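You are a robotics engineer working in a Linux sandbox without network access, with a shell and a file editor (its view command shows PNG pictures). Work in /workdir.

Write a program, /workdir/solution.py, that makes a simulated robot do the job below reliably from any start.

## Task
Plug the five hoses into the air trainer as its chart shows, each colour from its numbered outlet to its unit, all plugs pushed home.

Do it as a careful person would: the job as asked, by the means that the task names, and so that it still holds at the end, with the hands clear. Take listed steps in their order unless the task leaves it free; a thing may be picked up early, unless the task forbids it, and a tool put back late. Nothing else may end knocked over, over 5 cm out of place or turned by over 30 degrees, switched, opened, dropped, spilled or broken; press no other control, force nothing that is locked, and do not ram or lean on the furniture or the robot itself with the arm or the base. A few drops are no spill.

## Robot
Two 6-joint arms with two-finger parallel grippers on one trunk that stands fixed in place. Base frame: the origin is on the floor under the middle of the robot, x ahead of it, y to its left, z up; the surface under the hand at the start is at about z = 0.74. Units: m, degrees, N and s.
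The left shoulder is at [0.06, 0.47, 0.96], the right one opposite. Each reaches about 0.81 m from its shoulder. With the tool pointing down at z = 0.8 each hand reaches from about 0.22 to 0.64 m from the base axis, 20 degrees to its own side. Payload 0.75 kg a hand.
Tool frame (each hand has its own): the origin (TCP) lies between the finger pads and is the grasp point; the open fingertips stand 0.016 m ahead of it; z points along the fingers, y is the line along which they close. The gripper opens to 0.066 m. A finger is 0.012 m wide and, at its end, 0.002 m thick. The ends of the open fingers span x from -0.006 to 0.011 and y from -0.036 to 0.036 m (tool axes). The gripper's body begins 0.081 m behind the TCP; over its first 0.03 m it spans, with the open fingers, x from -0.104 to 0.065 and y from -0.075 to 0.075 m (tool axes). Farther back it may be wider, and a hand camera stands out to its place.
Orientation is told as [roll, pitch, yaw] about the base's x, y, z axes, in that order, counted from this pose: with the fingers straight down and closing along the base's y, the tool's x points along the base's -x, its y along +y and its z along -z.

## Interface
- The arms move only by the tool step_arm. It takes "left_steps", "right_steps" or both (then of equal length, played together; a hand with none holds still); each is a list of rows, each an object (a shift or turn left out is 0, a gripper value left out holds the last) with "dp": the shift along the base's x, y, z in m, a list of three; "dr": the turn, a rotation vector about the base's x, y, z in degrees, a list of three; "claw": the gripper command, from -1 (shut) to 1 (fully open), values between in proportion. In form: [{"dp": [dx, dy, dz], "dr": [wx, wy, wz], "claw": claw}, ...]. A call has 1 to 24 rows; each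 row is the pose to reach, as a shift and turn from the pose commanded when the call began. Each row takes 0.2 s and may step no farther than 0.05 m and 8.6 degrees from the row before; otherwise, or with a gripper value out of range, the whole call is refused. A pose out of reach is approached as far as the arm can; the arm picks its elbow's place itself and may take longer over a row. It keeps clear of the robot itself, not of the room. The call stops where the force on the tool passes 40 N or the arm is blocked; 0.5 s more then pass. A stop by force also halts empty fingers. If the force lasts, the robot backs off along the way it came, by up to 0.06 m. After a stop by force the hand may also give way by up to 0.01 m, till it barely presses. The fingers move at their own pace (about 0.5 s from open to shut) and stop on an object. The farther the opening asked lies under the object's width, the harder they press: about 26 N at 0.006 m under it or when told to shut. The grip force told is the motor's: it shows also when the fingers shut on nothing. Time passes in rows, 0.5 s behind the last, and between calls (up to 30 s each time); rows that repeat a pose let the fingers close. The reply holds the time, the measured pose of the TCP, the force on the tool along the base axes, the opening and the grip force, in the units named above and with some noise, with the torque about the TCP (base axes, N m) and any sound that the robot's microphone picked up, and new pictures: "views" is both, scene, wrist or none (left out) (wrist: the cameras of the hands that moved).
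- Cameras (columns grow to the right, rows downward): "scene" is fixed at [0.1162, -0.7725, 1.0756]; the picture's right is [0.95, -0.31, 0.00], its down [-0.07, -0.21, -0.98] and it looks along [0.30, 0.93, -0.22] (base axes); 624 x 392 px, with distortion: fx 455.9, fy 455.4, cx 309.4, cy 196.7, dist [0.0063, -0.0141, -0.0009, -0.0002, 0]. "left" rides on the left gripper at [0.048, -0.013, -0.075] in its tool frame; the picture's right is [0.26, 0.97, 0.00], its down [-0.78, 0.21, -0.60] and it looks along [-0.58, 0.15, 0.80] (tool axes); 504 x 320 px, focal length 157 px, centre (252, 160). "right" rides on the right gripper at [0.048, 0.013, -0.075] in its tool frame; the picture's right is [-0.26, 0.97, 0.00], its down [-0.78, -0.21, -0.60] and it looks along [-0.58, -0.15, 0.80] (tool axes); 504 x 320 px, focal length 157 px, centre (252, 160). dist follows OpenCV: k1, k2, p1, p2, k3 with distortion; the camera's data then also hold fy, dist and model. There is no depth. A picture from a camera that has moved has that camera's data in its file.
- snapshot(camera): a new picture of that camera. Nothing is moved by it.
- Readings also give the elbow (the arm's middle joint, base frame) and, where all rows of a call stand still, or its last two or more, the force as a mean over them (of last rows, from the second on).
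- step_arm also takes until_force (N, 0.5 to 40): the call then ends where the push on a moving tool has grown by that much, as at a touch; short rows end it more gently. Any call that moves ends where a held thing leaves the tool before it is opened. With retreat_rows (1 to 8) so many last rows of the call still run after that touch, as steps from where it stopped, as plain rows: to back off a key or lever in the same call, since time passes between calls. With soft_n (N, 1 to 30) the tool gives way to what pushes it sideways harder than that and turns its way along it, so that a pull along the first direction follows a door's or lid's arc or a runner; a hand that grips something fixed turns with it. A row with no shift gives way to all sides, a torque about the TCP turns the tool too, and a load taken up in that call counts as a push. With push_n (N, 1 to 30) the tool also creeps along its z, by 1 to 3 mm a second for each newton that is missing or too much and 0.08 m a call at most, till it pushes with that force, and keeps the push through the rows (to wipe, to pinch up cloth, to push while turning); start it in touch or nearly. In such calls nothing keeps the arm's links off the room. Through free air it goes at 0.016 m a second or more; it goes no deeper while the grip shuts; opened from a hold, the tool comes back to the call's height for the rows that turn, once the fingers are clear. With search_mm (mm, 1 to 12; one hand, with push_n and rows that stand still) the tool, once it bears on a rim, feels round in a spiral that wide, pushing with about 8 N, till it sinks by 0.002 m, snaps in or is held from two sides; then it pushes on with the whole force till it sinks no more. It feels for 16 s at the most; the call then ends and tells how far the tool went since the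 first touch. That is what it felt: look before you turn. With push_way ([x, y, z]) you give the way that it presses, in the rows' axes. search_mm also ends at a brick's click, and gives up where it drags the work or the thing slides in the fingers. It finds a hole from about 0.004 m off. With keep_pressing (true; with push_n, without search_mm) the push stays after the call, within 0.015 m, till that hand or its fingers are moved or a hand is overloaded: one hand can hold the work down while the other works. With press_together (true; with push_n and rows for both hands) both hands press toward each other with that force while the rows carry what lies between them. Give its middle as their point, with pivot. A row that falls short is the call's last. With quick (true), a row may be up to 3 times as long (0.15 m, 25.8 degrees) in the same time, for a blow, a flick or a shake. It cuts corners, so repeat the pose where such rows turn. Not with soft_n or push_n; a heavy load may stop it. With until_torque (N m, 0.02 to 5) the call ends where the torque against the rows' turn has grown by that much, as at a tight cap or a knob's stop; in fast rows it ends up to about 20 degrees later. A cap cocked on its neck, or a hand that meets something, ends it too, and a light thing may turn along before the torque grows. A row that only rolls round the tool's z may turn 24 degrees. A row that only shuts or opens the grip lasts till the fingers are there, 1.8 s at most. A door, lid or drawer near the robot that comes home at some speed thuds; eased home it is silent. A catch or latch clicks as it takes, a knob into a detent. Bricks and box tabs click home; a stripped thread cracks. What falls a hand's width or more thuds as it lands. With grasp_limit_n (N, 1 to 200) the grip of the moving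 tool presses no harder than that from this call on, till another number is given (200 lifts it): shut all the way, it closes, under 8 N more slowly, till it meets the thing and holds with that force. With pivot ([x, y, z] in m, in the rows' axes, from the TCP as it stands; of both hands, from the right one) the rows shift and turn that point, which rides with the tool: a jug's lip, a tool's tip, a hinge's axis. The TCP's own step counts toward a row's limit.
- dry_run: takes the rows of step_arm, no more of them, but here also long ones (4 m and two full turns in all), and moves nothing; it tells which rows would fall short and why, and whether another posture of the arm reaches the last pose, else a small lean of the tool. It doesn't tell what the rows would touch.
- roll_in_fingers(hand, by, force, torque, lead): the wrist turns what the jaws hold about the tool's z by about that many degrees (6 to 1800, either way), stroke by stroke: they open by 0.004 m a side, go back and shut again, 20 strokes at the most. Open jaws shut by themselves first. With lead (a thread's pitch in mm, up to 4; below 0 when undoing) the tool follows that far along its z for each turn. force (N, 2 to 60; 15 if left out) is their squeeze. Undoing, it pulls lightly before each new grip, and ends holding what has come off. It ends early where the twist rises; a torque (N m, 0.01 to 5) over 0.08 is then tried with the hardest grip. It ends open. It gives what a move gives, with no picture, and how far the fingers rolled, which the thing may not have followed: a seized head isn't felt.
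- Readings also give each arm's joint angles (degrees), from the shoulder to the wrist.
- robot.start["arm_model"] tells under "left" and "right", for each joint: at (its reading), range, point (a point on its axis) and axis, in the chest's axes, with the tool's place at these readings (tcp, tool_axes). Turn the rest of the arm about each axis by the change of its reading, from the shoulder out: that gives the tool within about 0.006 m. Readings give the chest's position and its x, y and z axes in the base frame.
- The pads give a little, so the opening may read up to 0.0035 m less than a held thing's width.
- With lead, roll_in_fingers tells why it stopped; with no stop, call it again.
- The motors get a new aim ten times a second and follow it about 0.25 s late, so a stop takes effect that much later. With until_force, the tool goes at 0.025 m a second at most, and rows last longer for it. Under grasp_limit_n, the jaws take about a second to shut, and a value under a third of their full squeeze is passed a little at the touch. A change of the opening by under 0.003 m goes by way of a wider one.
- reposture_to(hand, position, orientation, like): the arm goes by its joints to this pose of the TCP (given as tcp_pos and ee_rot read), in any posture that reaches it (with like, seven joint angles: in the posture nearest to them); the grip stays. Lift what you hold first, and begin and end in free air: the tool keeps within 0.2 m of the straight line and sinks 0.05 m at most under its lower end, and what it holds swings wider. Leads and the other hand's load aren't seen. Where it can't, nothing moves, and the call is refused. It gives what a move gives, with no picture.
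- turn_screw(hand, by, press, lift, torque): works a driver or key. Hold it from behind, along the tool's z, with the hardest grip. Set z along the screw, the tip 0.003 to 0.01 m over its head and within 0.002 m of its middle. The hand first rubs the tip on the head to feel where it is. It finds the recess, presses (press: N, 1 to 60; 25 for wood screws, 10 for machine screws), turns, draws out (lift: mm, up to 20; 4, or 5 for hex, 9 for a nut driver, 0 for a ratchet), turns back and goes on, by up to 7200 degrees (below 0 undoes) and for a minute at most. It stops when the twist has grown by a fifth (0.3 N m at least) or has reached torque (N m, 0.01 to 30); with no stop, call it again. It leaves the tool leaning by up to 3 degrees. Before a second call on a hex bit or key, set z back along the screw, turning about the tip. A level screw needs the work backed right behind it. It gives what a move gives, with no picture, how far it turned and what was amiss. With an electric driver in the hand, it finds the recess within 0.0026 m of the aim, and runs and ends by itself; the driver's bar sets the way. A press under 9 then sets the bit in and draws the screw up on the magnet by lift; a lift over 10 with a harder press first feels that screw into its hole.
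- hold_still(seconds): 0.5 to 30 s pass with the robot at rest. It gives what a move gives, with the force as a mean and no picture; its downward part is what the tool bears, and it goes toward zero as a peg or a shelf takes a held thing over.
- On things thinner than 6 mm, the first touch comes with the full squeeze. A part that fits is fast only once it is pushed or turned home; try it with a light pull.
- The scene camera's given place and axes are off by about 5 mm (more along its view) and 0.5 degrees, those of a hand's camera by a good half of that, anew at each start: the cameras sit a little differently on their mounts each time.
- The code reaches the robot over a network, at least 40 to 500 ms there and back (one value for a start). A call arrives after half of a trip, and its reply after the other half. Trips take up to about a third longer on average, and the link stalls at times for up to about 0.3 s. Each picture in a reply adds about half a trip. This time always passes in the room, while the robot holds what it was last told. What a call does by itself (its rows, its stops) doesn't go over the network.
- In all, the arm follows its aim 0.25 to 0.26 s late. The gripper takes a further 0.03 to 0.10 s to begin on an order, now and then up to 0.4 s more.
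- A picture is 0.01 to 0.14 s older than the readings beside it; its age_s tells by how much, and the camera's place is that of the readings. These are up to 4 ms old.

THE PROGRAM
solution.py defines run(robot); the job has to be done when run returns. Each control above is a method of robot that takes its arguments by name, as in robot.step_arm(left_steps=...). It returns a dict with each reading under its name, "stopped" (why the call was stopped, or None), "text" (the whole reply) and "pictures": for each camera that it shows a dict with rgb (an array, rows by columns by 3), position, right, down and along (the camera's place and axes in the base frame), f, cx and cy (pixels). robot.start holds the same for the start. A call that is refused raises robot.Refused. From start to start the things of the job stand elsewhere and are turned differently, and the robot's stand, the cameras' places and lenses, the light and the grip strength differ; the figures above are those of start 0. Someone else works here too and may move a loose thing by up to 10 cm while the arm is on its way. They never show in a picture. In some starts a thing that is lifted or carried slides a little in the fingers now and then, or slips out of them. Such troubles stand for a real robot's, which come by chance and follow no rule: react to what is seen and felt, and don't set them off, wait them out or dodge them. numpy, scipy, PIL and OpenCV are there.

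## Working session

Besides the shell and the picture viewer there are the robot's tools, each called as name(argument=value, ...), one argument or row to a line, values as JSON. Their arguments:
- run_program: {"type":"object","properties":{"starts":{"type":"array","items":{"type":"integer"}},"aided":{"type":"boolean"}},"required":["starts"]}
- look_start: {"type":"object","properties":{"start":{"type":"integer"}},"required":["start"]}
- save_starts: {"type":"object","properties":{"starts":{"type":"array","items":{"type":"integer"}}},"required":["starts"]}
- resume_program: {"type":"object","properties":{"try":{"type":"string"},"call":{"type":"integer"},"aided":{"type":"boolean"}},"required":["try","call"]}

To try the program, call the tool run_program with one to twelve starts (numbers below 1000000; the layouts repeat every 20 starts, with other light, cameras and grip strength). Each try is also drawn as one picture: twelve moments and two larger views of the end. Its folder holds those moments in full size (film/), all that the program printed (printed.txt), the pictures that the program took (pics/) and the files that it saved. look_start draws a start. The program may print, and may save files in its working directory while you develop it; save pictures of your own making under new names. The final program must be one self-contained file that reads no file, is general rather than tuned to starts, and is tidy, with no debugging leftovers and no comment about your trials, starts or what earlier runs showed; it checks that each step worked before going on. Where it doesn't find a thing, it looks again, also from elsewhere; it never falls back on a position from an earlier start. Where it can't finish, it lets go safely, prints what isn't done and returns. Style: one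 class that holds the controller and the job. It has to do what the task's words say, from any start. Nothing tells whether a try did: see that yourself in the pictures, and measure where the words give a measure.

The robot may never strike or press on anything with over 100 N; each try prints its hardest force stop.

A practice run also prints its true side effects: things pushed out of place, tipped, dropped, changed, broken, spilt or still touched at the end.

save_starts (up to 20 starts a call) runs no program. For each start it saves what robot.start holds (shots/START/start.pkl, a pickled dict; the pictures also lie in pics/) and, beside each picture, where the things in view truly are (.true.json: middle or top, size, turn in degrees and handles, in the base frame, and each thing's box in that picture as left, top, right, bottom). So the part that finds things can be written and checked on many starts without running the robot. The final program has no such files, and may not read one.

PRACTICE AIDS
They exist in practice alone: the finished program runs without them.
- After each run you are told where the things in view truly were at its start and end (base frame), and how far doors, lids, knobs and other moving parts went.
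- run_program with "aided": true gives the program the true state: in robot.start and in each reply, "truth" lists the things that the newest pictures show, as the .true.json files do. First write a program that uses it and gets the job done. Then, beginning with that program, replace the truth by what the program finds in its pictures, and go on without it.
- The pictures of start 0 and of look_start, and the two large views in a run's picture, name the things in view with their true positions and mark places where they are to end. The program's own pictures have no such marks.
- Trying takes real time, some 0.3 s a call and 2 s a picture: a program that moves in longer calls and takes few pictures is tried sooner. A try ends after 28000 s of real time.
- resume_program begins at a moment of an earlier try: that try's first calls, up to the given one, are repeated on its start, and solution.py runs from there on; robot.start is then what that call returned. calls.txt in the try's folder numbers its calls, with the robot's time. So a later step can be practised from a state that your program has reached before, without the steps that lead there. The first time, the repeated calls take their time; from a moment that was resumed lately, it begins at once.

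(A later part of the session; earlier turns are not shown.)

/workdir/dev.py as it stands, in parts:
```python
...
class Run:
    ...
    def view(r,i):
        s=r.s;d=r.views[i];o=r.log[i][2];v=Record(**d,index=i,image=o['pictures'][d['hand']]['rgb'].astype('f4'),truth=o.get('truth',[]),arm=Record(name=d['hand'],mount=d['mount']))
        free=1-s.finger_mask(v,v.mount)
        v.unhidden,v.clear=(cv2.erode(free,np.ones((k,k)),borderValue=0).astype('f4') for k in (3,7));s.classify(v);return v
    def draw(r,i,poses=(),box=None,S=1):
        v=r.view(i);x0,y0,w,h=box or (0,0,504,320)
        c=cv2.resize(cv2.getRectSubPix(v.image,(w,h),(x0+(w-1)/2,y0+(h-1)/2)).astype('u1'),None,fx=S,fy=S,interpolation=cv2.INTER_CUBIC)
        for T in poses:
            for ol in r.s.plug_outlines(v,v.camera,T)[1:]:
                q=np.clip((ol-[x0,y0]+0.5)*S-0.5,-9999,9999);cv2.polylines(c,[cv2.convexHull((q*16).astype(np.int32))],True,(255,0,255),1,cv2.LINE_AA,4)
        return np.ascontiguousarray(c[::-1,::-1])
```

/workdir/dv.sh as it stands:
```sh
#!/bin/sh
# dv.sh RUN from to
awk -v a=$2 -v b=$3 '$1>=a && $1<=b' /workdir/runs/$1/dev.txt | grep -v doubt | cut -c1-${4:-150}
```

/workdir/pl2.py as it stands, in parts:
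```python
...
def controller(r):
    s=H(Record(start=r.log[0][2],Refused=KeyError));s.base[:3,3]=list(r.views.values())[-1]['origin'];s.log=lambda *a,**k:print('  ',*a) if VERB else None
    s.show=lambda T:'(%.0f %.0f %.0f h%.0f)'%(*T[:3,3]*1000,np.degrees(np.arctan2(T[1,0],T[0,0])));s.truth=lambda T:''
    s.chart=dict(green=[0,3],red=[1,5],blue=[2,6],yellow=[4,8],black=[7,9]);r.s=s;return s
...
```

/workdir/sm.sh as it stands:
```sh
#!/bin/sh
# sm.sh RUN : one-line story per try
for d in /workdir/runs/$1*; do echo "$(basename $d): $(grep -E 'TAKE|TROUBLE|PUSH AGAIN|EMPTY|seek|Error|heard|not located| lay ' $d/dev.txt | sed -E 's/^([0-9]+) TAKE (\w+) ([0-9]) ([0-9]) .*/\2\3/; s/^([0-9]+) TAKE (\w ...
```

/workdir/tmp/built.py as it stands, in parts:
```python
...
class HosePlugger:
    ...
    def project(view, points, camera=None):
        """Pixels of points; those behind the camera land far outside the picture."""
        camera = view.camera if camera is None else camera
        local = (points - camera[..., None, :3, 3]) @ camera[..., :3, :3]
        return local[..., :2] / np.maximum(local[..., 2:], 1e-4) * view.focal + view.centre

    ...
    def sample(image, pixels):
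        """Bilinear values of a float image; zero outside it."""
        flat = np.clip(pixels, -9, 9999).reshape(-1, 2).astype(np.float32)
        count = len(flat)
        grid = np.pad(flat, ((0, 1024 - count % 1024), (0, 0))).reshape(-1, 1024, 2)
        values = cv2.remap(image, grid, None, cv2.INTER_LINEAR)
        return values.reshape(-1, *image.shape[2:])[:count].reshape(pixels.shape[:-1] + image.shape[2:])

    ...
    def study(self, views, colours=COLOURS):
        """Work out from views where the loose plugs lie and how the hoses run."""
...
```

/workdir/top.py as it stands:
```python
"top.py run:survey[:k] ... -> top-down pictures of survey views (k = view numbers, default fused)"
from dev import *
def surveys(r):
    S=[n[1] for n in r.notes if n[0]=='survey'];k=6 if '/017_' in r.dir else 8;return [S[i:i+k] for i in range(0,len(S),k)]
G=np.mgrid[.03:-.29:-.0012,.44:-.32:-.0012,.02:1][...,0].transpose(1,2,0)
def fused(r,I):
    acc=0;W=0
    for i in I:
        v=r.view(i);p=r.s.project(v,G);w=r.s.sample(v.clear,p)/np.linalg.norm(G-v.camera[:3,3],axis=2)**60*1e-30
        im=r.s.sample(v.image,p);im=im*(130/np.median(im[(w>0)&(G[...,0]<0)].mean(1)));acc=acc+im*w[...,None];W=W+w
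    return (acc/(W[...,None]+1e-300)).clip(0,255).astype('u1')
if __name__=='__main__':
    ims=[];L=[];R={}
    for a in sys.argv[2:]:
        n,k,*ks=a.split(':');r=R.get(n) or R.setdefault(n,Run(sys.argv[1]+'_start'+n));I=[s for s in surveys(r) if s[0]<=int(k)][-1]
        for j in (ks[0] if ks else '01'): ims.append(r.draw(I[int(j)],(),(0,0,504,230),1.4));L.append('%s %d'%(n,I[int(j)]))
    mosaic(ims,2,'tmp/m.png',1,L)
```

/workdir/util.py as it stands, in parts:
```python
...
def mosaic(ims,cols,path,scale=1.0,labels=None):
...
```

View /workdir/tmp/m.png

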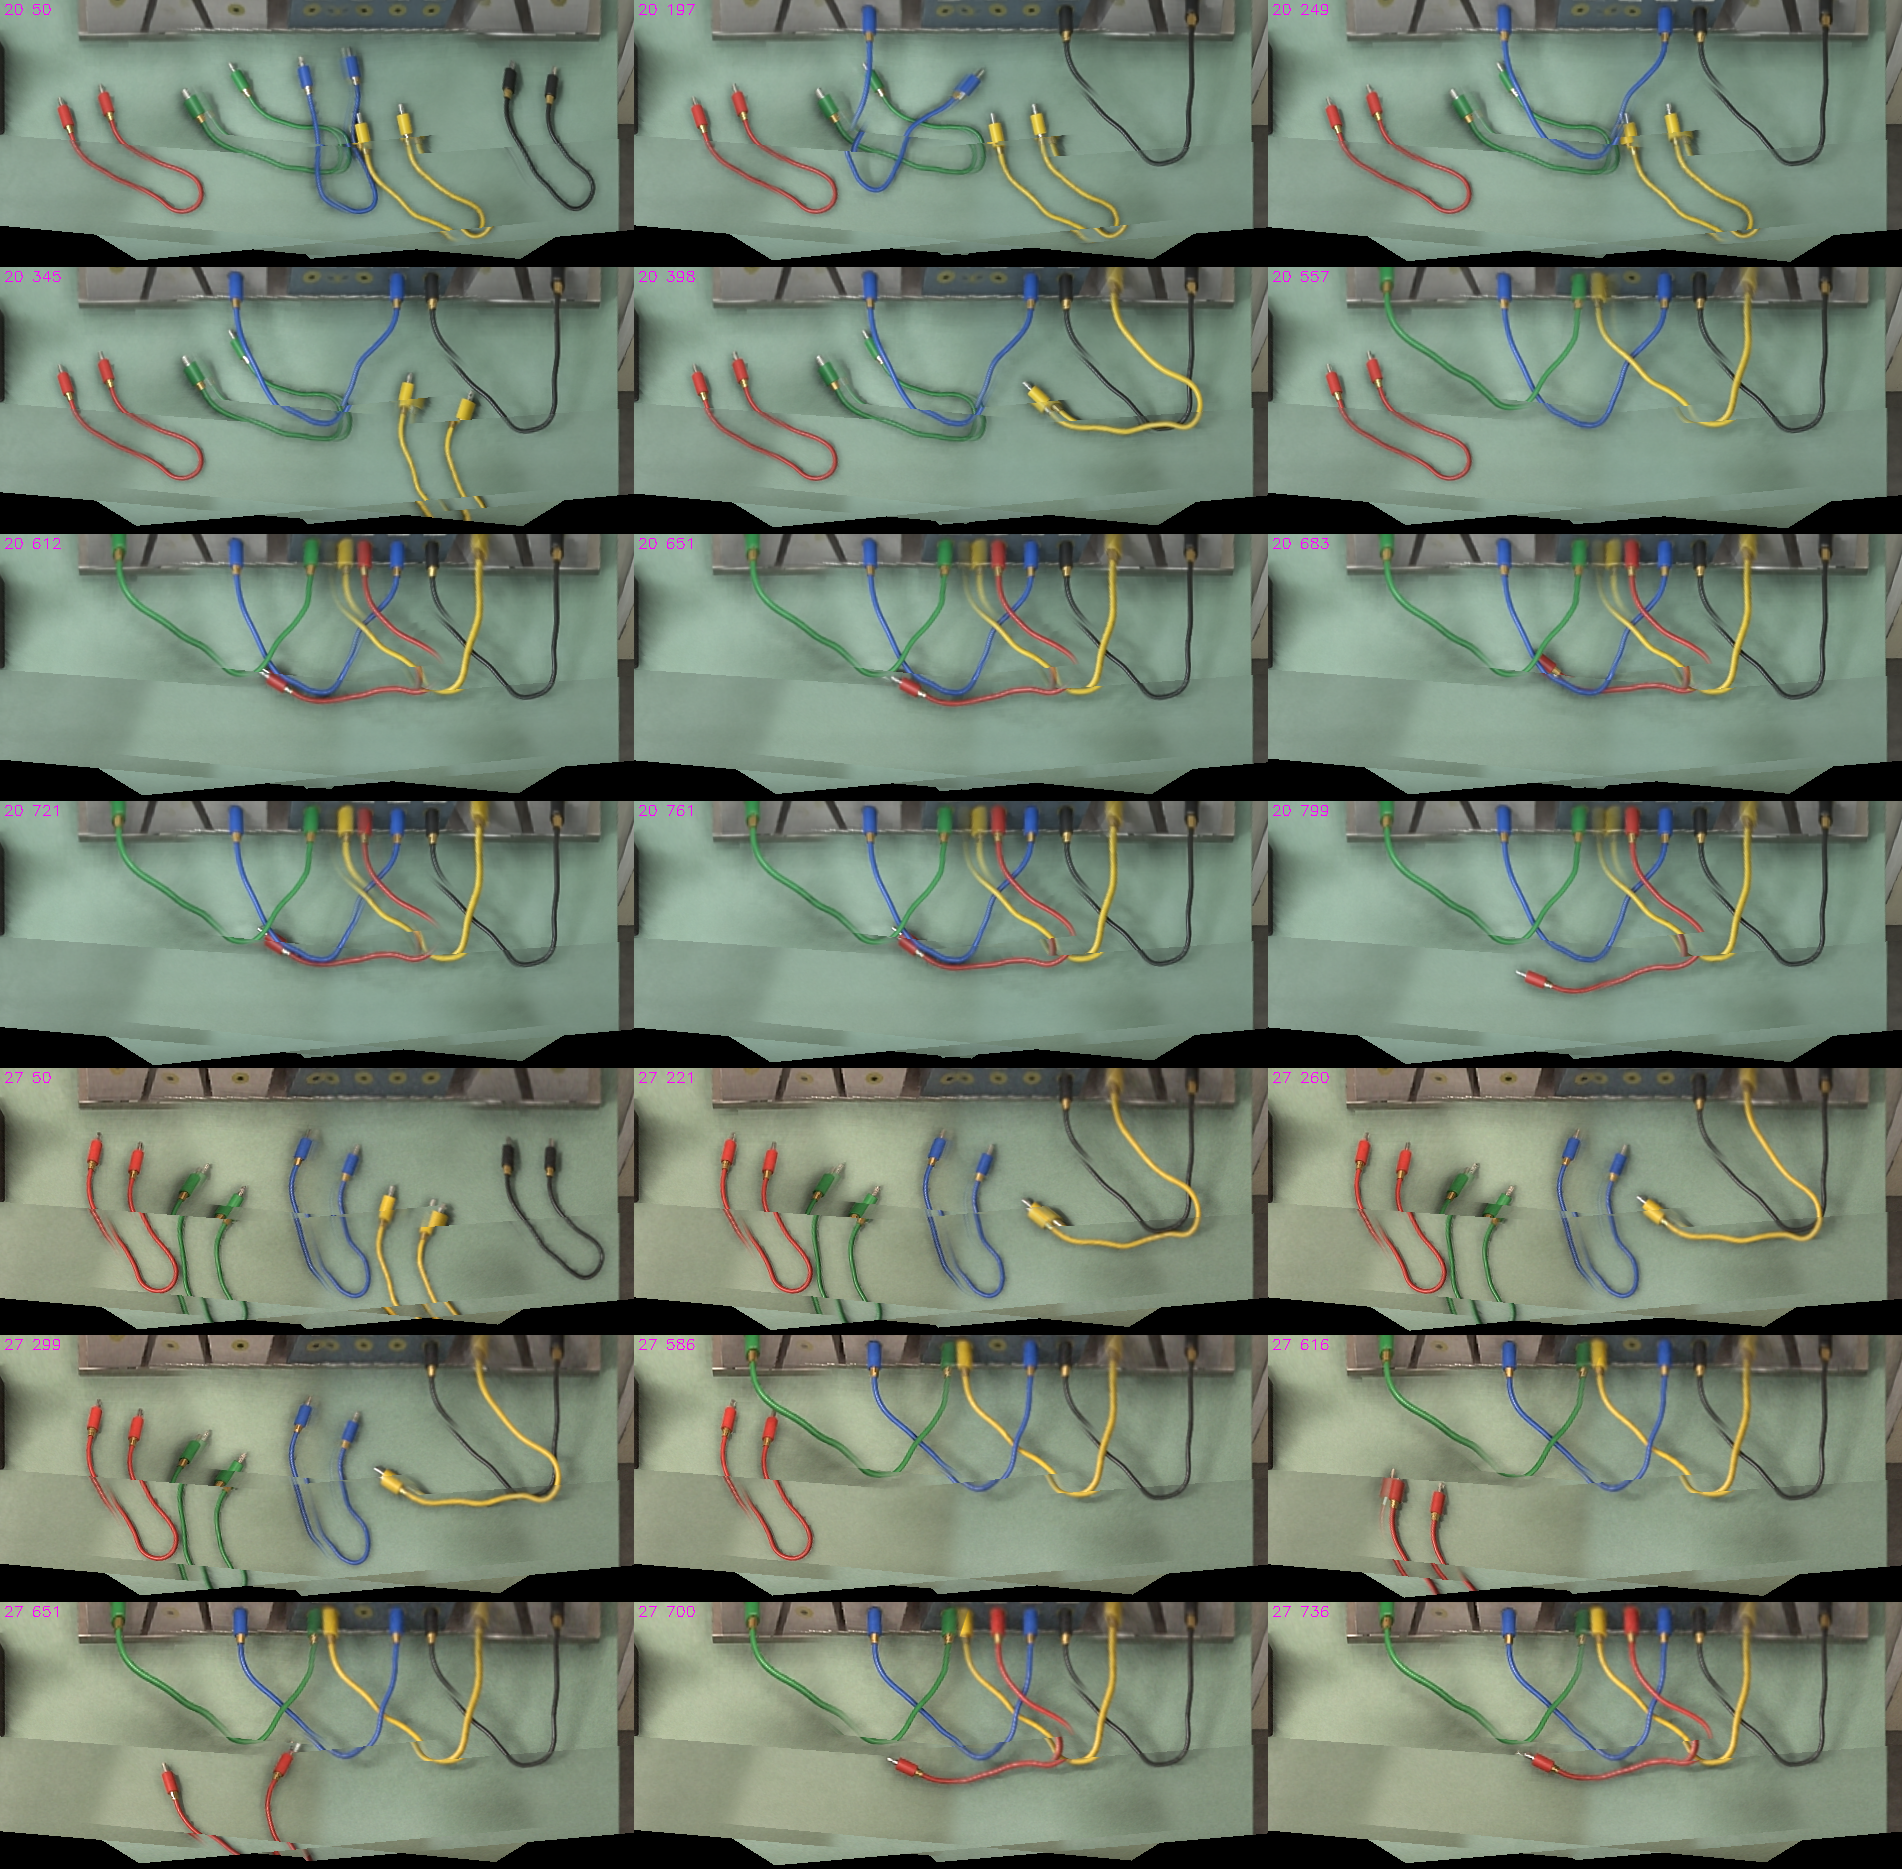

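```bash
cd /workdir && sh dv.sh 021_start20 605 700 200 | grep -v -E "push|seat|  at "; echo; sh dv.sh 021_start27 221 300 170 | grep -v -E "seat|  at |survey"
```

```text
612 survey {9: 'black', 7: 'black', 2: 'blue', 6: 'blue', 8: 'yellow', 4: 'yellow', 0: 'green', 3: 'green', 5: 'red'} 1
612   red 1 (-142.9 107.8 8.2 h56 p-4) score 0.34 drawback -12.0 snag 0 left t33 o0.030 s1 cost 12.6
612   tug red right at [-161.66   13.98   21.25] by [-15.31  36.96  28.5 ] cost 4.2
619 seek red [-0.14  0.11  0.  ]
619   red 1 (-143.0 107.7 8.2 h56 p-4) score 0.47 drawback -12.0 snag 0 left t33 o0.030 s1 cost 12.6
619   tug red right at [-161.73   13.92   20.84] by [-15.31  36.96  28.5 ] cost 4.1
619 TAKE red 1 tug right
622   grip 0 0.02 [-0.02  0.04  0.    0.    0.    0.5 ] cost 4.3 [-159.61    7.69   22.61]
629   closed 0.0051
651 survey {9: 'black', 7: 'black', 2: 'blue', 6: 'blue', 8: 'yellow', 4: 'yellow', 0: 'green', 3: 'green', 5: 'red'} 1
651   red 1 (-150.4 109.5 13.1 h69 p11) score 0.52 drawback -12.0 snag 0 left t-20 o0.021 sNone cost 13.2
651   tug red right at [-159.57   -7.91   28.54] by [-15.31  36.96  28.5 ] cost 4.5
651 TAKE red 1 tug right
654   grip 0 0.02 [-0.05  0.05  0.    0.    0.    0.  ] cost 4.3 [-163.     21.73   18.2 ]
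661   closed 0.0049
683 survey {9: 'black', 7: 'black', 2: 'blue', 6: 'blue', 8: 'yellow', 4: 'yellow', 0: 'green', 3: 'green', 5: 'red'} 1
683   tug red right at [-152.57   -6.96   23.93] by [-26.79  64.67  28.5 ] cost 4.6
690 seek red [-0.13  0.1   0.  ]
690   tug red right at [-153.06   -5.21   29.27] by [-15.31  36.96  28.5 ] cost 4.5
690 TAKE red 1 tug right
693   grip 0 0.02 [-0.02  0.04  0.    0.    0.    0.5 ] cost 4.5 [-152.64  -12.27   27.67]
699   closed 0.0049

221   yellow 4 (-141.7 -46.7 10.4 h54 p5) score 0.48 drawback -12.0 snag 0 right t10 o0.030 s4 cost 0.9
221 TAKE yellow 4 4 right
224 again (-142.7 -47.3 12.2 h52 p-5) 0.72
224 refined (-141.9 -45.0 7.4 h52 p1) true(-142.2 -45.6 8.0 h51 p3)
224   grip 10 0.03 4 cost 0.9 [-143.25  -46.73   19.63]
231   closed 0.0136
238 hold 0.0136 (-37.8 35.7 47.3 h-1 p5) (-38.4 35.7 46.9 h-1 p2) true(-39.0 36.0 46.9 h0 p2)
239 lay (-160.0 -24.4 7.5 h22 p0) 0
260   yellow 4 (-136.8 -22.8 9.7 h56 p2) score 0.48 drawback -12.0 snag 0 right t10 o0.030 s4 cost 0.9
260 TAKE yellow 4 4 right
263 again (-137.7 -23.2 11.5 h54 p1) 0.72
263 refined (-138.0 -22.1 7.2 h53 p0) true(-138.2 -21.6 8.0 h52 p0)
263   grip 10 0.03 4 cost 0.9 [-139.32  -23.78   19.64]
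270   closed 0.0136
277 hold 0.0136 (-38.4 35.3 47.2 h-27 p73) (-38.6 35.6 46.2 h-35 p77) true(-37.4 35.2 45.0 h0 p-1)
278 lay (-160.0 -24.0 7.5 h22 p0) 0
299   yellow 4 (-140.9 -30.5 10.1 h61 p2) score 0.47 drawback -12.0 snag 0 right t20 o0.030 s4 cost 0.7
299 TAKE yellow 4 4 right
```

```bash
cd /workdir && for s in 20 24 27 33 37 38; do echo "== $s"; grep -E "TAKE|closed| hold | face |aimed| lay " runs/021_start$s/dev.txt | awk '/TAKE/{buf=""} {buf=buf"\n"$0} / lay /{if (buf !~ /None/) print buf}' | cut -c1-150; done
```

```text
== 20

249 TAKE yellow 8 8 right
257   closed 0.0135
264 hold 0.0135 (-37.5 -152.0 48.2 h0 p-0) (-41.3 -151.2 46.8 h1 p-3) true(-35.0 -152.0 43.1 h1 p7)
271   aimed 0 [-2.28  0.48 -0.42] [-2.9 -1.4 -0.9]
281 face 0.0133 (-25.2 -151.3 48.7 h0 p0) (-25.2 -151.2 49.0 h-0 p-2) true(-17.0 -152.0 45.1 h0 p8)
293   aimed 0 [-2.45  0.94 -0.65] [-5.6 -0.6  0.2]
301 face 0.0133 (-25.2 -151.0 47.8 h-0 p-0) (-25.2 -151.1 47.5 h-1 p0) true(-18.0 -152.0 44.0 h0 p10)
307   aimed 0 [-2.11  0.68  0.02] [3.4 4.9 1.6]
317 face 0.0133 (-25.2 -151.0 47.8 h-1 p-0) (-25.2 -151.0 47.8 h-1 p-0) true(-18.0 -152.0 44.0 h0 p9)
320 lay (-140.0 -109.0 7.5 h-19 p0) 0
== 24

558 TAKE blue 2 2 left
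568   closed 0.0136
575 hold 0.0136 (-38.3 153.6 48.4 h-1 p0) (-38.5 153.7 48.1 h-1 p5) true(-38.0 154.0 47.8 h177 p5)
576 lay (-160.0 212.2 7.5 h29 p0) 0
== 27

221 TAKE yellow 4 4 right
231   closed 0.0136
238 hold 0.0136 (-37.8 35.7 47.3 h-1 p5) (-38.4 35.7 46.9 h-1 p2) true(-39.0 36.0 46.9 h0 p2)
239 lay (-160.0 -24.4 7.5 h22 p0) 0

260 TAKE yellow 4 4 right
270   closed 0.0136
277 hold 0.0136 (-38.4 35.3 47.2 h-27 p73) (-38.6 35.6 46.2 h-35 p77) true(-37.4 35.2 45.0 h0 p-1)
278 lay (-160.0 -24.0 7.5 h22 p0) 0

700 TAKE red 1 1 left
711   closed 0.0136
715 lay (-160.0 97.1 7.5 h17 p0) 0
== 33

560 TAKE blue 2 2 left
573   closed 0.0138
580 hold 0.0135 (-37.2 153.4 48.4 h0 p0) (-36.8 153.5 48.5 h-0 p6) true(-36.0 153.0 47.8 h-4 p6)
581 lay (-160.0 92.4 7.5 h22 p0) 0
== 37

341 TAKE black 9 9 right
351   closed 0.0137
355 lay (-140.0 -191.6 7.5 h-21 p0) 0
== 38

709 TAKE red 1 1 left
718   closed 0.0136
725 hold 0.0136 (-37.6 227.2 48.4 h-0 p-0) (-38.5 226.2 47.9 h-0 p-1) true(-37.0 227.0 42.0 h-1 p-3)
728   aimed 0 [-1.71  0.52 -0.39] [-0.7  0.6 -0.3]
736 face 0.0136 (-25.2 226.0 47.1 h0 p-0) (-25.4 224.7 47.9 h-4 p10) true(-26.0 227.1 41.6 h-1 p-3)
739 lay (-140.0 225.3 7.5 h29 p0) 0

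785 TAKE red 5 5 left
795   closed 0.0136
802 hold 0.0136 (-38.0 -0.7 47.8 h1 p5) (-38.5 -1.1 47.5 h-1 p1) true(-39.0 -1.0 48.0 h0 p-1)
803 lay (-160.0 -43.4 7.5 h-29 p0) 0
```

```bash
cd /workdir && cat pl2.py; ls *.py | tr '\n' ' '; cat pic.py
```

```text
"pl2.py RUN start:call[:views] -> study + choose offline, overlay"
from det2 import *
def controller(r):
    s=H(Record(start=r.log[0][2],Refused=KeyError));s.base[:3,3]=list(r.views.values())[-1]['origin'];s.log=lambda *a,**k:print('  ',*a) if VERB else None
    s.show=lambda T:'(%.0f %.0f %.0f h%.0f)'%(*T[:3,3]*1000,np.degrees(np.arctan2(T[1,0],T[0,0])));s.truth=lambda T:''
    s.chart=dict(green=[0,3],red=[1,5],blue=[2,6],yellow=[4,8],black=[7,9]);r.s=s;return s
VERB=os.environ.get('V')
def drawgrip(r,v,im,g,S=1.4):
    s=r.s;im=np.ascontiguousarray(im[::-1,::-1]);f=lambda p:tuple(np.clip((s.project(v,np.array([p]))[0]+.5)*S,-9999,9999).astype(int))
    for sg in(-1,1): cv2.line(im,f(s.carry(g.pose,[-.003,sg*g.opening/2,.012])),f(s.carry(g.pose,[.009,sg*g.opening/2,.012])),(255,128,0),2)
    if g.pull is not None: cv2.arrowedLine(im,f(s.carry(g.pose,s.PINCH)),f(s.carry(g.pose,s.PINCH)+g.pull[:3]),(255,128,0),2)
    return np.ascontiguousarray(im[::-1,::-1])
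if __name__=='__main__':
  np.set_printoptions(precision=2);ims=[];L=[];R={}
  for a in sys.argv[2:]:
    n,k,ks=(a+':').split(':')[:3]
    if n not in R: R={n:Run(sys.argv[1]+'_start'+n)};controller(R[n])
    r=R[n];s=r.s;I=[x for x in surveys(r) if x[0]<=int(k)][-1];V=[r.view(i) for i in I];s.plugged=V[0].plugged
    t0=time.time();s.study(V);t1=time.time();g=s.choose()
    print(a,'%.1fs %.1fs'%(t1-t0,time.time()-t1),g and (g.plug.colour,g.plug.socket,g.arm.name,'cost %.1f'%g.cost,getattr(g,'socket','tug'),s.show(g.plug.pose),g.pull is not None and g.pull[[0,1,5]]))
    for j in ks:
        im=overlay(r,V[int(j)],s.plugs,{c:h[:,:3] for c,h in s.hoses.items()});ims.append(drawgrip(r,V[int(j)],im,g) if g else im);L.append('%s %d'%(n,I[int(j)]))
  if ims: mosaic(ims,2,'tmp/m.png',1,L)
ba.py base.py calls.py ch1.py col.py col2.py col3.py cov.py cov2.py det1.py det2.py dev.py devwrap.py edit.py err.py exp1.py exp2.py fing.py fing2.py fr.py fu.py gs2.py gstat.py hold1.py hold2.py hold3.py hold4.py kin.py loc1.py mkhold.py o2.py ortho.py pic.py pl1.py pl2.py pl3.py pl4.py push1.py reach.py seat1.py seat2.py sfm.py showheld.py solution.py stiff.py stops.py t1.py t2.py top.py tr1.py tr2.py twin.py util.py "pic.py run cols scale idx...   (idx may be 's' for all surveys, 'sN' for the Nth survey)"
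from dev import *
r=Run(sys.argv[1]);N={n[1]:n[2] for n in r.notes};S=[n[1] for n in r.notes if n[0]=='survey'];I=[]
for a in sys.argv[4:]: I+= S if a=='s' else [S[2*int(a[1:])],S[2*int(a[1:])+1]] if a[0]=='s' else [i for i in r.views if int(a.split(':')[0])<=i<=int(a.split(':')[-1])]
mosaic([r.draw(i,N.get(i,()),S=float(sys.argv[3])) for i in I],int(sys.argv[2]),'tmp/m.png',1,I)
```

```bash
cd /workdir && cat dev.py det2.py; python - <<'E'
from dev import *
ims=[];L=[]
for run,idx in (('021_start20',[264,281]),('021_start38',[725,736]),('021_start27',[277,238])):
    r=Run(run);N={n[1]:n[2] for n in r.notes}
    for i in idx: ims.append(r.draw(i,N.get(i,()),S=1.7));L.append(run[-2:]+' %d'%i)
mosaic(ims,2,'tmp/m.png',1,L)
E
```

```text
import os
os.environ.setdefault('OMP_NUM_THREADS','1');os.environ.setdefault('OPENBLAS_NUM_THREADS','1')
from util import *
from types import SimpleNamespace as Record
from scipy.spatial.transform import Rotation as Rot
def source(): return ''.join(open(f).read() for f in sorted(glob.glob('/workdir/src/*.py')))
open('/workdir/tmp/built.py','w').write(source())
import sys;sys.path.insert(0,'/workdir/tmp')
from built import HosePlugger as H

class Run:
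    def __init__(r,name):
        r.dir=glob.glob('/workdir/runs/'+name)[0];r.log,r.notes,r.views=pickle.load(open(r.dir+'/log.pkl','rb'))
        if r.log is None:
            r.log=[];f=open(r.dir+'/calls.pkl','rb')
            while f.peek(1): r.log.append(pickle.load(f))
        r.s=H.__new__(H);r.s.random=np.random.default_rng(0);r.s.plugged={};r.s.log=lambda *a,**k:None
    def view(r,i):
        s=r.s;d=r.views[i];o=r.log[i][2];v=Record(**d,index=i,image=o['pictures'][d['hand']]['rgb'].astype('f4'),truth=o.get('truth',[]),arm=Record(name=d['hand'],mount=d['mount']))
        free=1-s.finger_mask(v,v.mount)
        v.unhidden,v.clear=(cv2.erode(free,np.ones((k,k)),borderValue=0).astype('f4') for k in (3,7));s.classify(v);return v
    def draw(r,i,poses=(),box=None,S=1):
        v=r.view(i);x0,y0,w,h=box or (0,0,504,320)
        c=cv2.resize(cv2.getRectSubPix(v.image,(w,h),(x0+(w-1)/2,y0+(h-1)/2)).astype('u1'),None,fx=S,fy=S,interpolation=cv2.INTER_CUBIC)
        for T in poses:
            for ol in r.s.plug_outlines(v,v.camera,T)[1:]:
                q=np.clip((ol-[x0,y0]+0.5)*S-0.5,-9999,9999);cv2.polylines(c,[cv2.convexHull((q*16).astype(np.int32))],True,(255,0,255),1,cv2.LINE_AA,4)
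        return np.ascontiguousarray(c[::-1,::-1])
from top import *
import time
def truths(r,I):
    P=[]
    for i in I:
        o=r.views[i]['origin']
        for t in r.log[i][2].get('truth',[]):
            c=o+t['centre']
            if 'plug' in t['name'] and all(np.linalg.norm(c-q[1])>.004 for q in P) and not (c[0]>-.014 and abs(c[2]-.048)<.003): P.append((t['name'].split()[0],c,t['yaw']+90,t['tilt']-90))
    return P
COL=dict(red=(255,120,120),green=(0,255,0),blue=(0,255,255),yellow=(255,255,255),black=(255,0,255))
def overlay(r,v,plugs,hoses,S=1.4):
    im=np.ascontiguousarray(r.draw(v.index,[p.pose for p in plugs],(0,0,504,230),S)[::-1,::-1])
    for c,h in hoses.items():
        for q in (r.s.project(v,h)+.5)*S-.5:
            if abs(q).max()<2000: cv2.circle(im,(int(q[0]*16),int(q[1]*16)),20,COL[c],-1,cv2.LINE_AA,4)
    return np.ascontiguousarray(im[::-1,::-1])

def analyse(r,I):
    s=r.s;V=[r.view(i) for i in I];s.plugged=V[0].plugged;sp=s.carve(V);plugs=[];ends={}
    for c in s.COLOURS:
        known=[s.socket_pose(k) for k,x in s.plugged.items() if x==c]
        while len(known)<2:
            p,sc=s.spot_plug(V,c,sp[c],known);known.append(p);plugs.append(Record(colour=c,pose=p,score=sc))
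        ends[c]=known
    return V,sp,plugs,ends
if __name__=='__main__':
  for n in sys.argv[1:]:
    r=Run(n);s=r.s;seen=set();D=[]
    for I in surveys(r):
        V,sp,plugs,ends=analyse(r,I);T=truths(r,I);out=[]
        for p in plugs:
            d=min([np.linalg.norm(p.pose[:3,3]+.002*p.pose[:3,0]-t[1]) for t in T if t[0]==p.colour],default=1)*1000;D.append((d,p.score))
            key=(p.colour,*(p.pose[:2,3]*40).round(),d>5)
            if (d>5 or p.score<.4) and key not in seen: seen.add(key);out.append('%s %.2f d%.0f %s'%(p.colour,p.score,d,(p.pose[:3,3]*1000).round().astype(int)))
        if out: print(n[4:],I[0],'; '.join(out))
    print(n,len(D),np.percentile(D,[10,50,90],axis=0).T.round(2).ravel())
```

View /workdir/tmp/m.png

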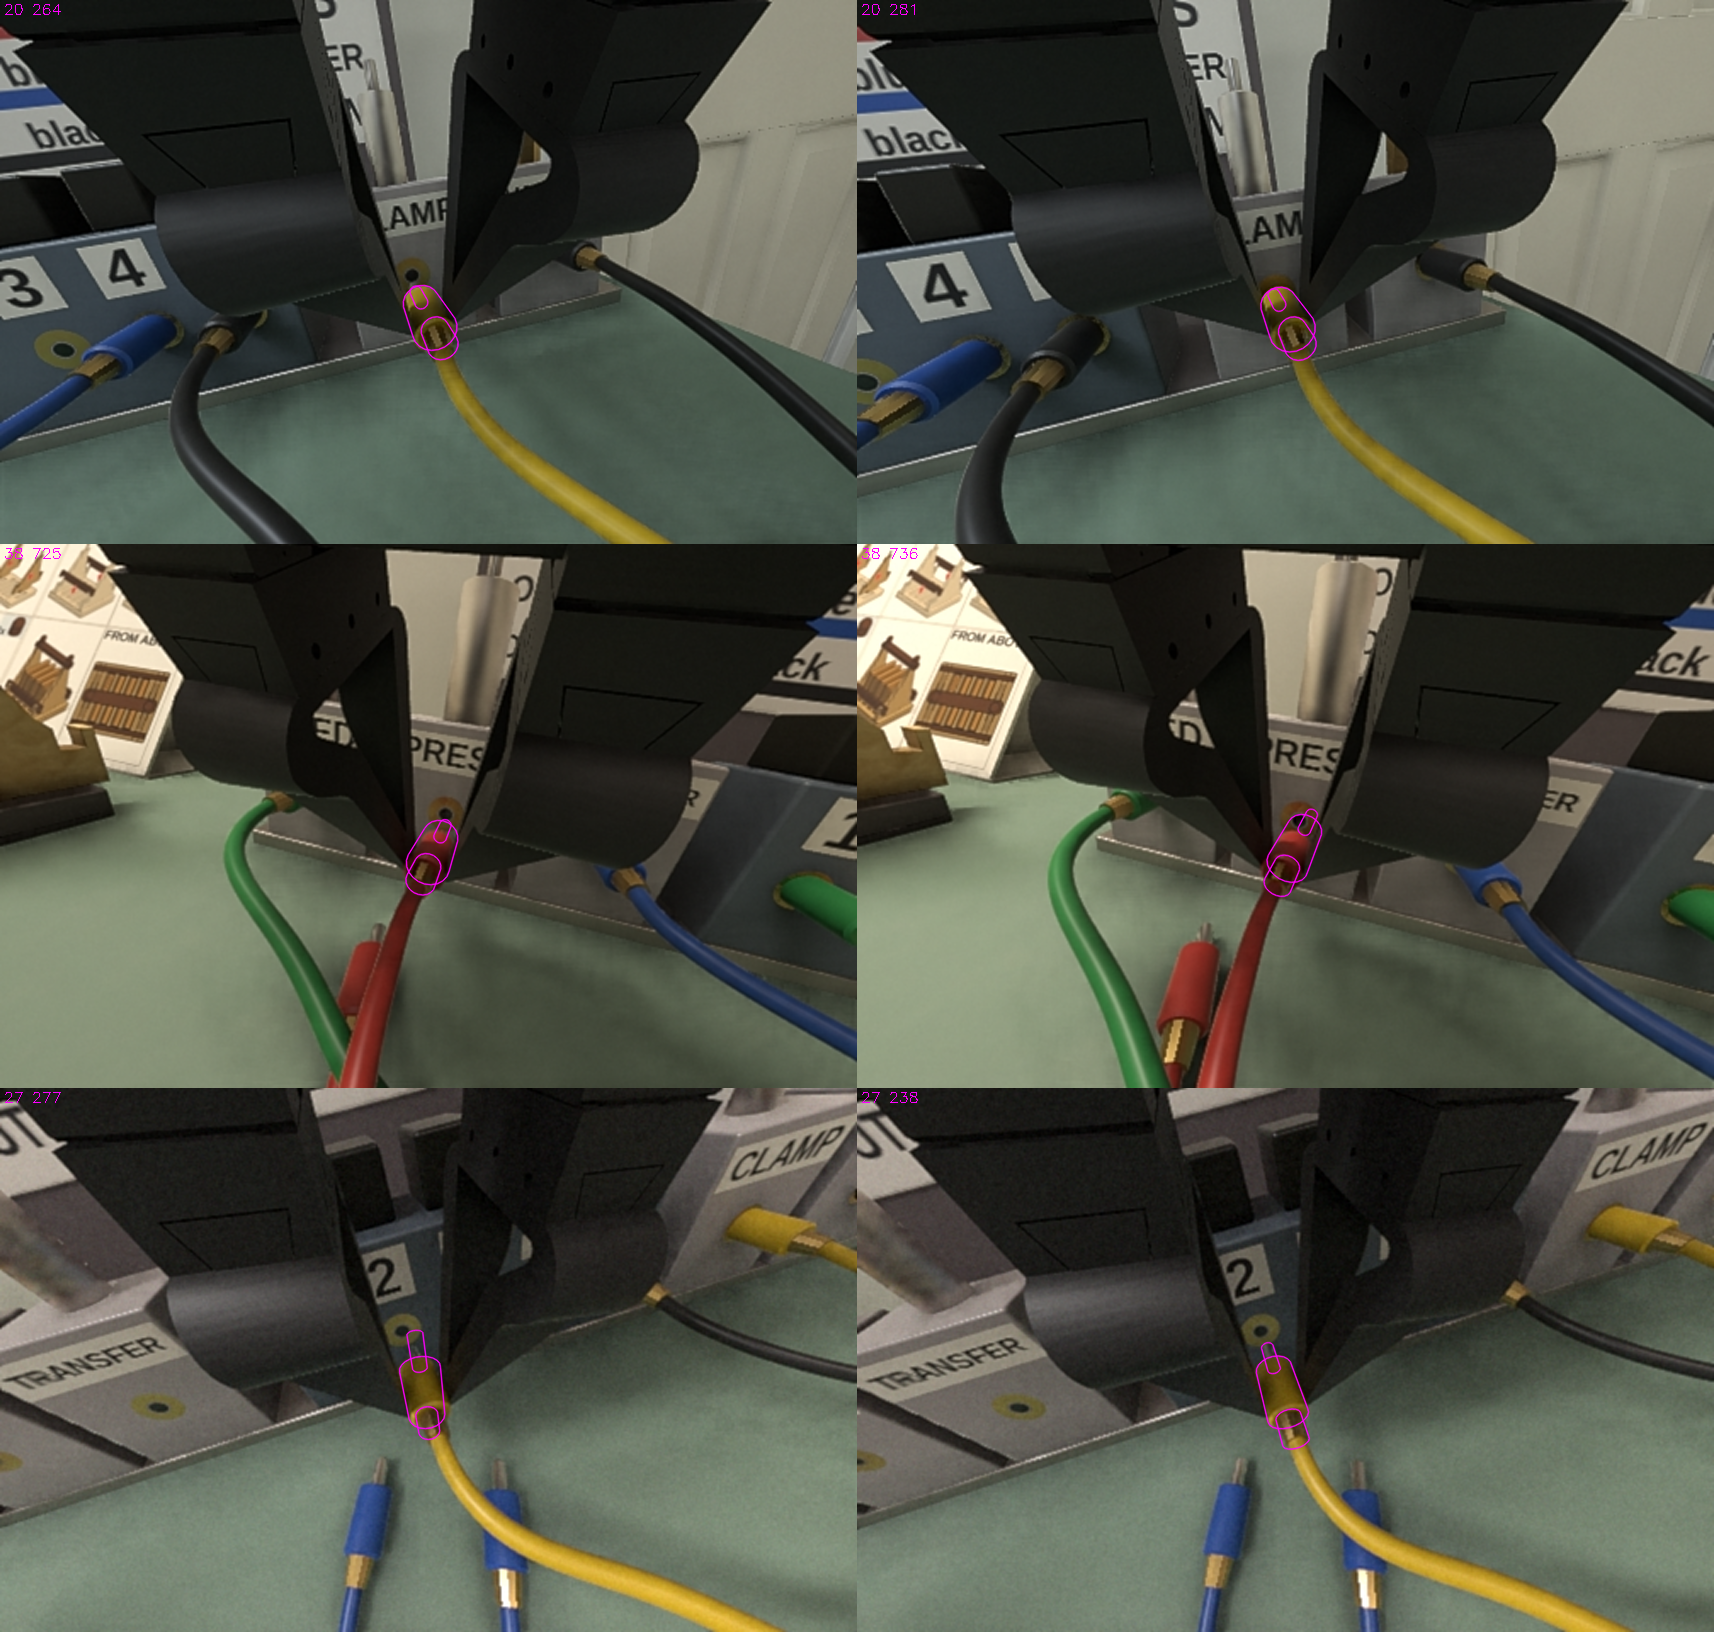

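```bash
cd /workdir && cat all.sh ord.sh pl4.py top.py; sh sm.sh 019 | cut -c1-500;  sh sm.sh 020 | cut -c1-500
```

```text
(python $1 020_start1 020_start4 020_start8 020_start10 020_start11 020_start15 020_start16 020_start17 020_start18 > tmp/a.txt 2>&1 & sleep 2; python $1 019_start2 019_start5 019_start6 019_start7 019_start9 019_start12 019_start13 019_start14 020_start19 > tmp/b.txt 2>&1; wait); cat tmp/a.txt tmp/b.txt | head -${2:-40}
(python pl4.py 020_start1 020_start4 020_start8 020_start10 020_start11 020_start15 020_start16 020_start17 020_start18 020_start19 > tmp/a.txt 2>&1 & sleep 2; python pl4.py 019_start2 019_start5 019_start6 019_start7 019_start9 019_start12 019_start13 019_start14 017_start0 017_start3 > tmp/b.txt 2>&1; wait); cat tmp/a.txt tmp/b.txt | cut -c10-
"order the planner would take from the first survey (no physics)"
from pl2 import *
for d in sys.argv[1:]:
    r=Run(d);s=controller(r);s.study([r.view(i) for i in surveys(r)[0]]);out=[]
    while s.plugs:
        g=s.choose()
        if not g: out.append('None');break
        c=g.plug.colour;out.append('%s%d%s(%.0f+%.0f)'%(c,g.plug.socket,'T' if g.pull is not None else 'r' if g.socket is None else '',[d for d,p in zip(s.drawbacks(),s.plugs) if p is g.plug][0],g.cost));s.plugs=[p for p in s.plugs if p.colour!=c];l,q=s.SOCKET_Y[s.chart[c]];K=np.array([[-.034,l],[-.055,l-.005],[-.14,.45*l+.55*q],[-.14,q+.03],[-.06,q],[-.034,q]]);u=np.linspace(0,5,46);s.hoses[c]=np.c_[np.interp(u,range(6),K[:,0]),np.interp(u,range(6),K[:,1]),np.interp(u,range(6),[.048,.046,.025,.025,.046,.048]),np.ones(46)];s.plugged.update({k:c for k in s.chart[c]})
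    print(d,' '.join(out))
"top.py run:survey[:k] ... -> top-down pictures of survey views (k = view numbers, default fused)"
from dev import *
def surveys(r):
    S=[n[1] for n in r.notes if n[0]=='survey'];k=6 if '/017_' in r.dir else 8;return [S[i:i+k] for i in range(0,len(S),k)]
G=np.mgrid[.03:-.29:-.0012,.44:-.32:-.0012,.02:1][...,0].transpose(1,2,0)
def fused(r,I):
    acc=0;W=0
    for i in I:
        v=r.view(i);p=r.s.project(v,G);w=r.s.sample(v.clear,p)/np.linalg.norm(G-v.camera[:3,3],axis=2)**60*1e-30
        im=r.s.sample(v.image,p);im=im*(130/np.median(im[(w>0)&(G[...,0]<0)].mean(1)));acc=acc+im*w[...,None];W=W+w
    return (acc/(W[...,None]+1e-300)).clip(0,255).astype('u1')
if __name__=='__main__':
    ims=[];L=[];R={}
    for a in sys.argv[2:]:
        n,k,*ks=a.split(':');r=R.get(n) or R.setdefault(n,Run(sys.argv[1]+'_start'+n));I=[s for s in surveys(r) if s[0]<=int(k)][-1]
        for j in (ks[0] if ks else '01'): ims.append(r.draw(I[int(j)],(),(0,0,504,230),1.4));L.append('%s %d'%(n,I[int(j)]))
    mosaic(ims,2,'tmp/m.png',1,L)
019_start12: black7;black9;yellow8;212 seek yellow [-0.14 -0.03  0.  ];212:yellow4-tug;250 seek yellow [-0.11 -0.03  0.  ];yellow4;blue6;blue2;green3;green0;482 PUSH AGAIN 0 0.0127;red5;red1;
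019_start13: black7;black9;green0;green3;blue6;blue2;367 seek yellow [-0.1  -0.03  0.  ];374 seek yellow [-0.06 -0.1   0.  ];yellow4;yellow8;435 TROUBLE the fingers have no room at the yellow plug;yellow8;red5;red1;593 PUSH AGAIN 0 0.0123;
019_start14: black9;black7;142 PUSH AGAIN 7 0.0128;yellow8;yellow4;blue6;blue2;red5;red1;432 not located;green3;482 not located;green0;535 not located;572 not located;574 PUSH AGAIN 0 0.0128;
019_start2: blue6;blue2;red5;red1;233 not located;green3;280 not located;green0;349 TROUBLE the fingers stand 0.0130 m apart, so they have no firm hold of a plug;375 seek green [-0.08  0.12  0.  ];382 seek yellow [-0.12 -0.02  0.  ];yellow8;444 seek green [-0.17 -0.21  0.  ];451 seek yellow [-0.13 -0.04  0.  ];451:yellow4-tug;488 seek green [-0.08  0.09  0.  ];yellow4;545 seek green [-0.09  0.13  0.  ];green0;black7;lay;664 seat 7 black EMPTY 0.03;black9;black7;774 not located;
019_start5: black7;black9;yellow8;yellow4;blue6;blue2;green3;green0;lay;green0;477 not located;red5;red1;584 not located;601 PUSH AGAIN 7 0.0130;
019_start6: black7;black9;blue6;blue2;265 seek yellow [-0.2   0.02  0.  ];yellow8;324 seek yellow [-0.13 -0.05  0.  ];324:yellow4-tug;363 seek yellow [-0.16 -0.05  0.  ];yellow4;439 PUSH AGAIN 4 0.0105;green0;green3;red5;red1;
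019_start7: black7;black9;blue2;blue6;247 PUSH AGAIN 6 0.0092;yellow8;yellow4;red5;red1;506 seek green [-0.2  -0.09  0.  ];green3;568 seek green [-0.05  0.15  0.  ];green0;583 TROUBLE the left hand was stopped: stopped in row 4 (left hand): the force on the tool passed its limit at 40 N (the readings are from after the stop); the commanded pose is now the measured one;611 seek green [-0.07  0.17  0.  ];611:green0-tug;650 seek green [-0.13  0.16  0.  ];green0;696 PUSH AGAIN 3 0.0126;
019_start9: green3;green0;blue6;blue2;yellow8;yellow4;red5;365 TROUBLE the left hand was stopped: stopped in row 2 (left hand): the force on the tool passed its limit at 40 N (the readings are from after the stop); the commanded pose is now the measured one;black7;black9;red5;red1;
020_start0: black7;black9;lay;121 ['heard: thud'];black9;green0;green3;blue6;341 seek blue [-0.05  0.07  0.  ];blue2;405 seek yellow [-0.2   0.03  0.  ];yellow8;
020_start1: green0;green3;blue2;blue6;lay;246 seat 6 blue EMPTY 0.01;blue6;yellow4;367:yellow8-tug;399:yellow8-tug;yellow8;469 seat 8 yellow EMPTY 0.04;485:yellow8-tug;yellow8;524 not located;524 TROUBLE the yellow plug isn't where it was seen;yellow8;    self.log("TAKE", grip.plug.colour, grip.plug.socket, getattr(grip, "socket", "tug"), grip.arm.name);    if r.takes[-6:].count(r.takes[-1]) == 6: raise KeyError('dev stop');KeyError: 'dev stop';
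020_start10: blue2;blue6;yellow4;yellow8;lay;yellow8;black7;black9;green0;459:green3-tug;green3;red5;red1;
020_start11: black7;black9;green0;green3;yellow8;yellow4;blue6;blue2;463:red5-tug;red5;red1;
020_start15: black7;86 PUSH AGAIN 7 0.0130;black9;lay;black9;yellow8;yellow4;blue6;blue2;green3;green0;red5;red1;
020_start16: black7;black9;lay;black9;yellow8;yellow4;green3;green0;418 seek blue [-0.1   0.12  0.  ];blue6;blue2;red5;528 not located;red1;
020_start17: green0;104:green3-tug;green3;yellow4;yellow8;blue6;blue2;red5;red1;556 seek black [-0.07 -0.15  0.  ];black9;617 seek black [-0.08 -0.14  0.  ];617:black7-tug;655 seek black [-0.09 -0.12  0.  ];655:black7-tug;black7;
020_start18: black9;black7;blue6;blue2;yellow8;308 seek yellow [-0.13 -0.04  0.  ];yellow4;348 PUSH AGAIN 4 0.0078;356 TROUBLE something lies under the fingertips;361 PUSH AGAIN 4 0.0078;green3;green0;red5;518 TROUBLE the left hand was stopped: stopped in row 4 (left hand): the arm was blocked; the commanded pose is now the measured one;520 ['heard: pop'];548 seek red [-0.13 -0.02  0.  ];548:red1-tug;red5;635:red1-tug;red1;703 PUSH AGAIN 0 0.0107;726 PUSH AGAIN 2 0.0129;749 seat 3 green EMPTY 0.
020_start19: black7;black9;yellow8;yellow4;blue6;blue2;green3;green0;red5;red1;577 PUSH AGAIN 6 0.0130;
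020_start3: yellow4;yellow8;black7;163 TROUBLE the right hand was stopped: stopped in row 1 (right hand): the held thing left the tool; the commanded pose is now the measured one;blue6;blue2;green3;green0;
020_start4: black7;black9;lay;black9;yellow8;yellow4;blue6;286 not located;316 PUSH AGAIN 6 0.0130;359 seek blue [-0.06 -0.02  0.  ];359:blue2-tug;371 TROUBLE the right hand was stopped: stopped in row 8 (right hand): the force on the tool changed by as much as was asked; the commanded pose now lies on the row's line, as far along as the tool got;399 seek blue [-0.07 -0.03  0.  ];399:blue2-tug;409 ['heard: pop'];blue2;432 TROUBLE the blue plug isn't where it was seen;green3;green0;red5;lay;red1;
020_start8: black9;black7;159 seek yellow [-0.05 -0.06  0.  ];yellow4;yellow8;blue6;blue2;362:red5-tug;green3;green0;red5;red1;
```

```bash
cd /workdir && cat > cr1.py <<'E'
"crossings in first surveys"
from pl2 import *
from itertools import combinations
RUNS='021_start20 021_start21 021_start22 021_start23 021_start24 019_start5 019_start6 021_start27 020_start8 019_start9 020_start10 021_start31 019_start12 021_start33 019_start14 020_start15 020_start16 021_start37 021_start38 020_start19'.split()
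if __name__=='__main__':
  ims=[];L=[]
  for d in RUNS:
    r=Run(d);s=controller(r);V=[r.view(i) for i in surveys(r)[0]];s.study(V)
    for a,b in combinations(s.hoses,2):
        A,B=s.hoses[a],s.hoses[b];D=np.linalg.norm(A[:,None,:2]-B[:,:2],axis=2)
        if D.min()<.005:
            P=A[D.min(1)<.005,:3];c=(P.min(0)+P.max(0))/2
            G=np.mgrid[.07:-.07:-.0005,.07:-.07:-.0005,0:1][...,0].transpose(1,2,0)+[c[0],c[1],.006]
            v=max(V,key=lambda v:s.sample(v.clear,s.project(v,G)).mean()**8/np.linalg.norm(v.camera[:3,3]-c))
            im=s.sample(v.image,s.project(v,G));ims.append((im*140/np.median(im)).clip(0,255).astype('u1'));L.append('%d %s %s'%(int(d[9:])%20,a,b))
  mosaic(ims,6,'tmp/m.png',1,L)
E
python cr1.py
```

```text
(no output)
```

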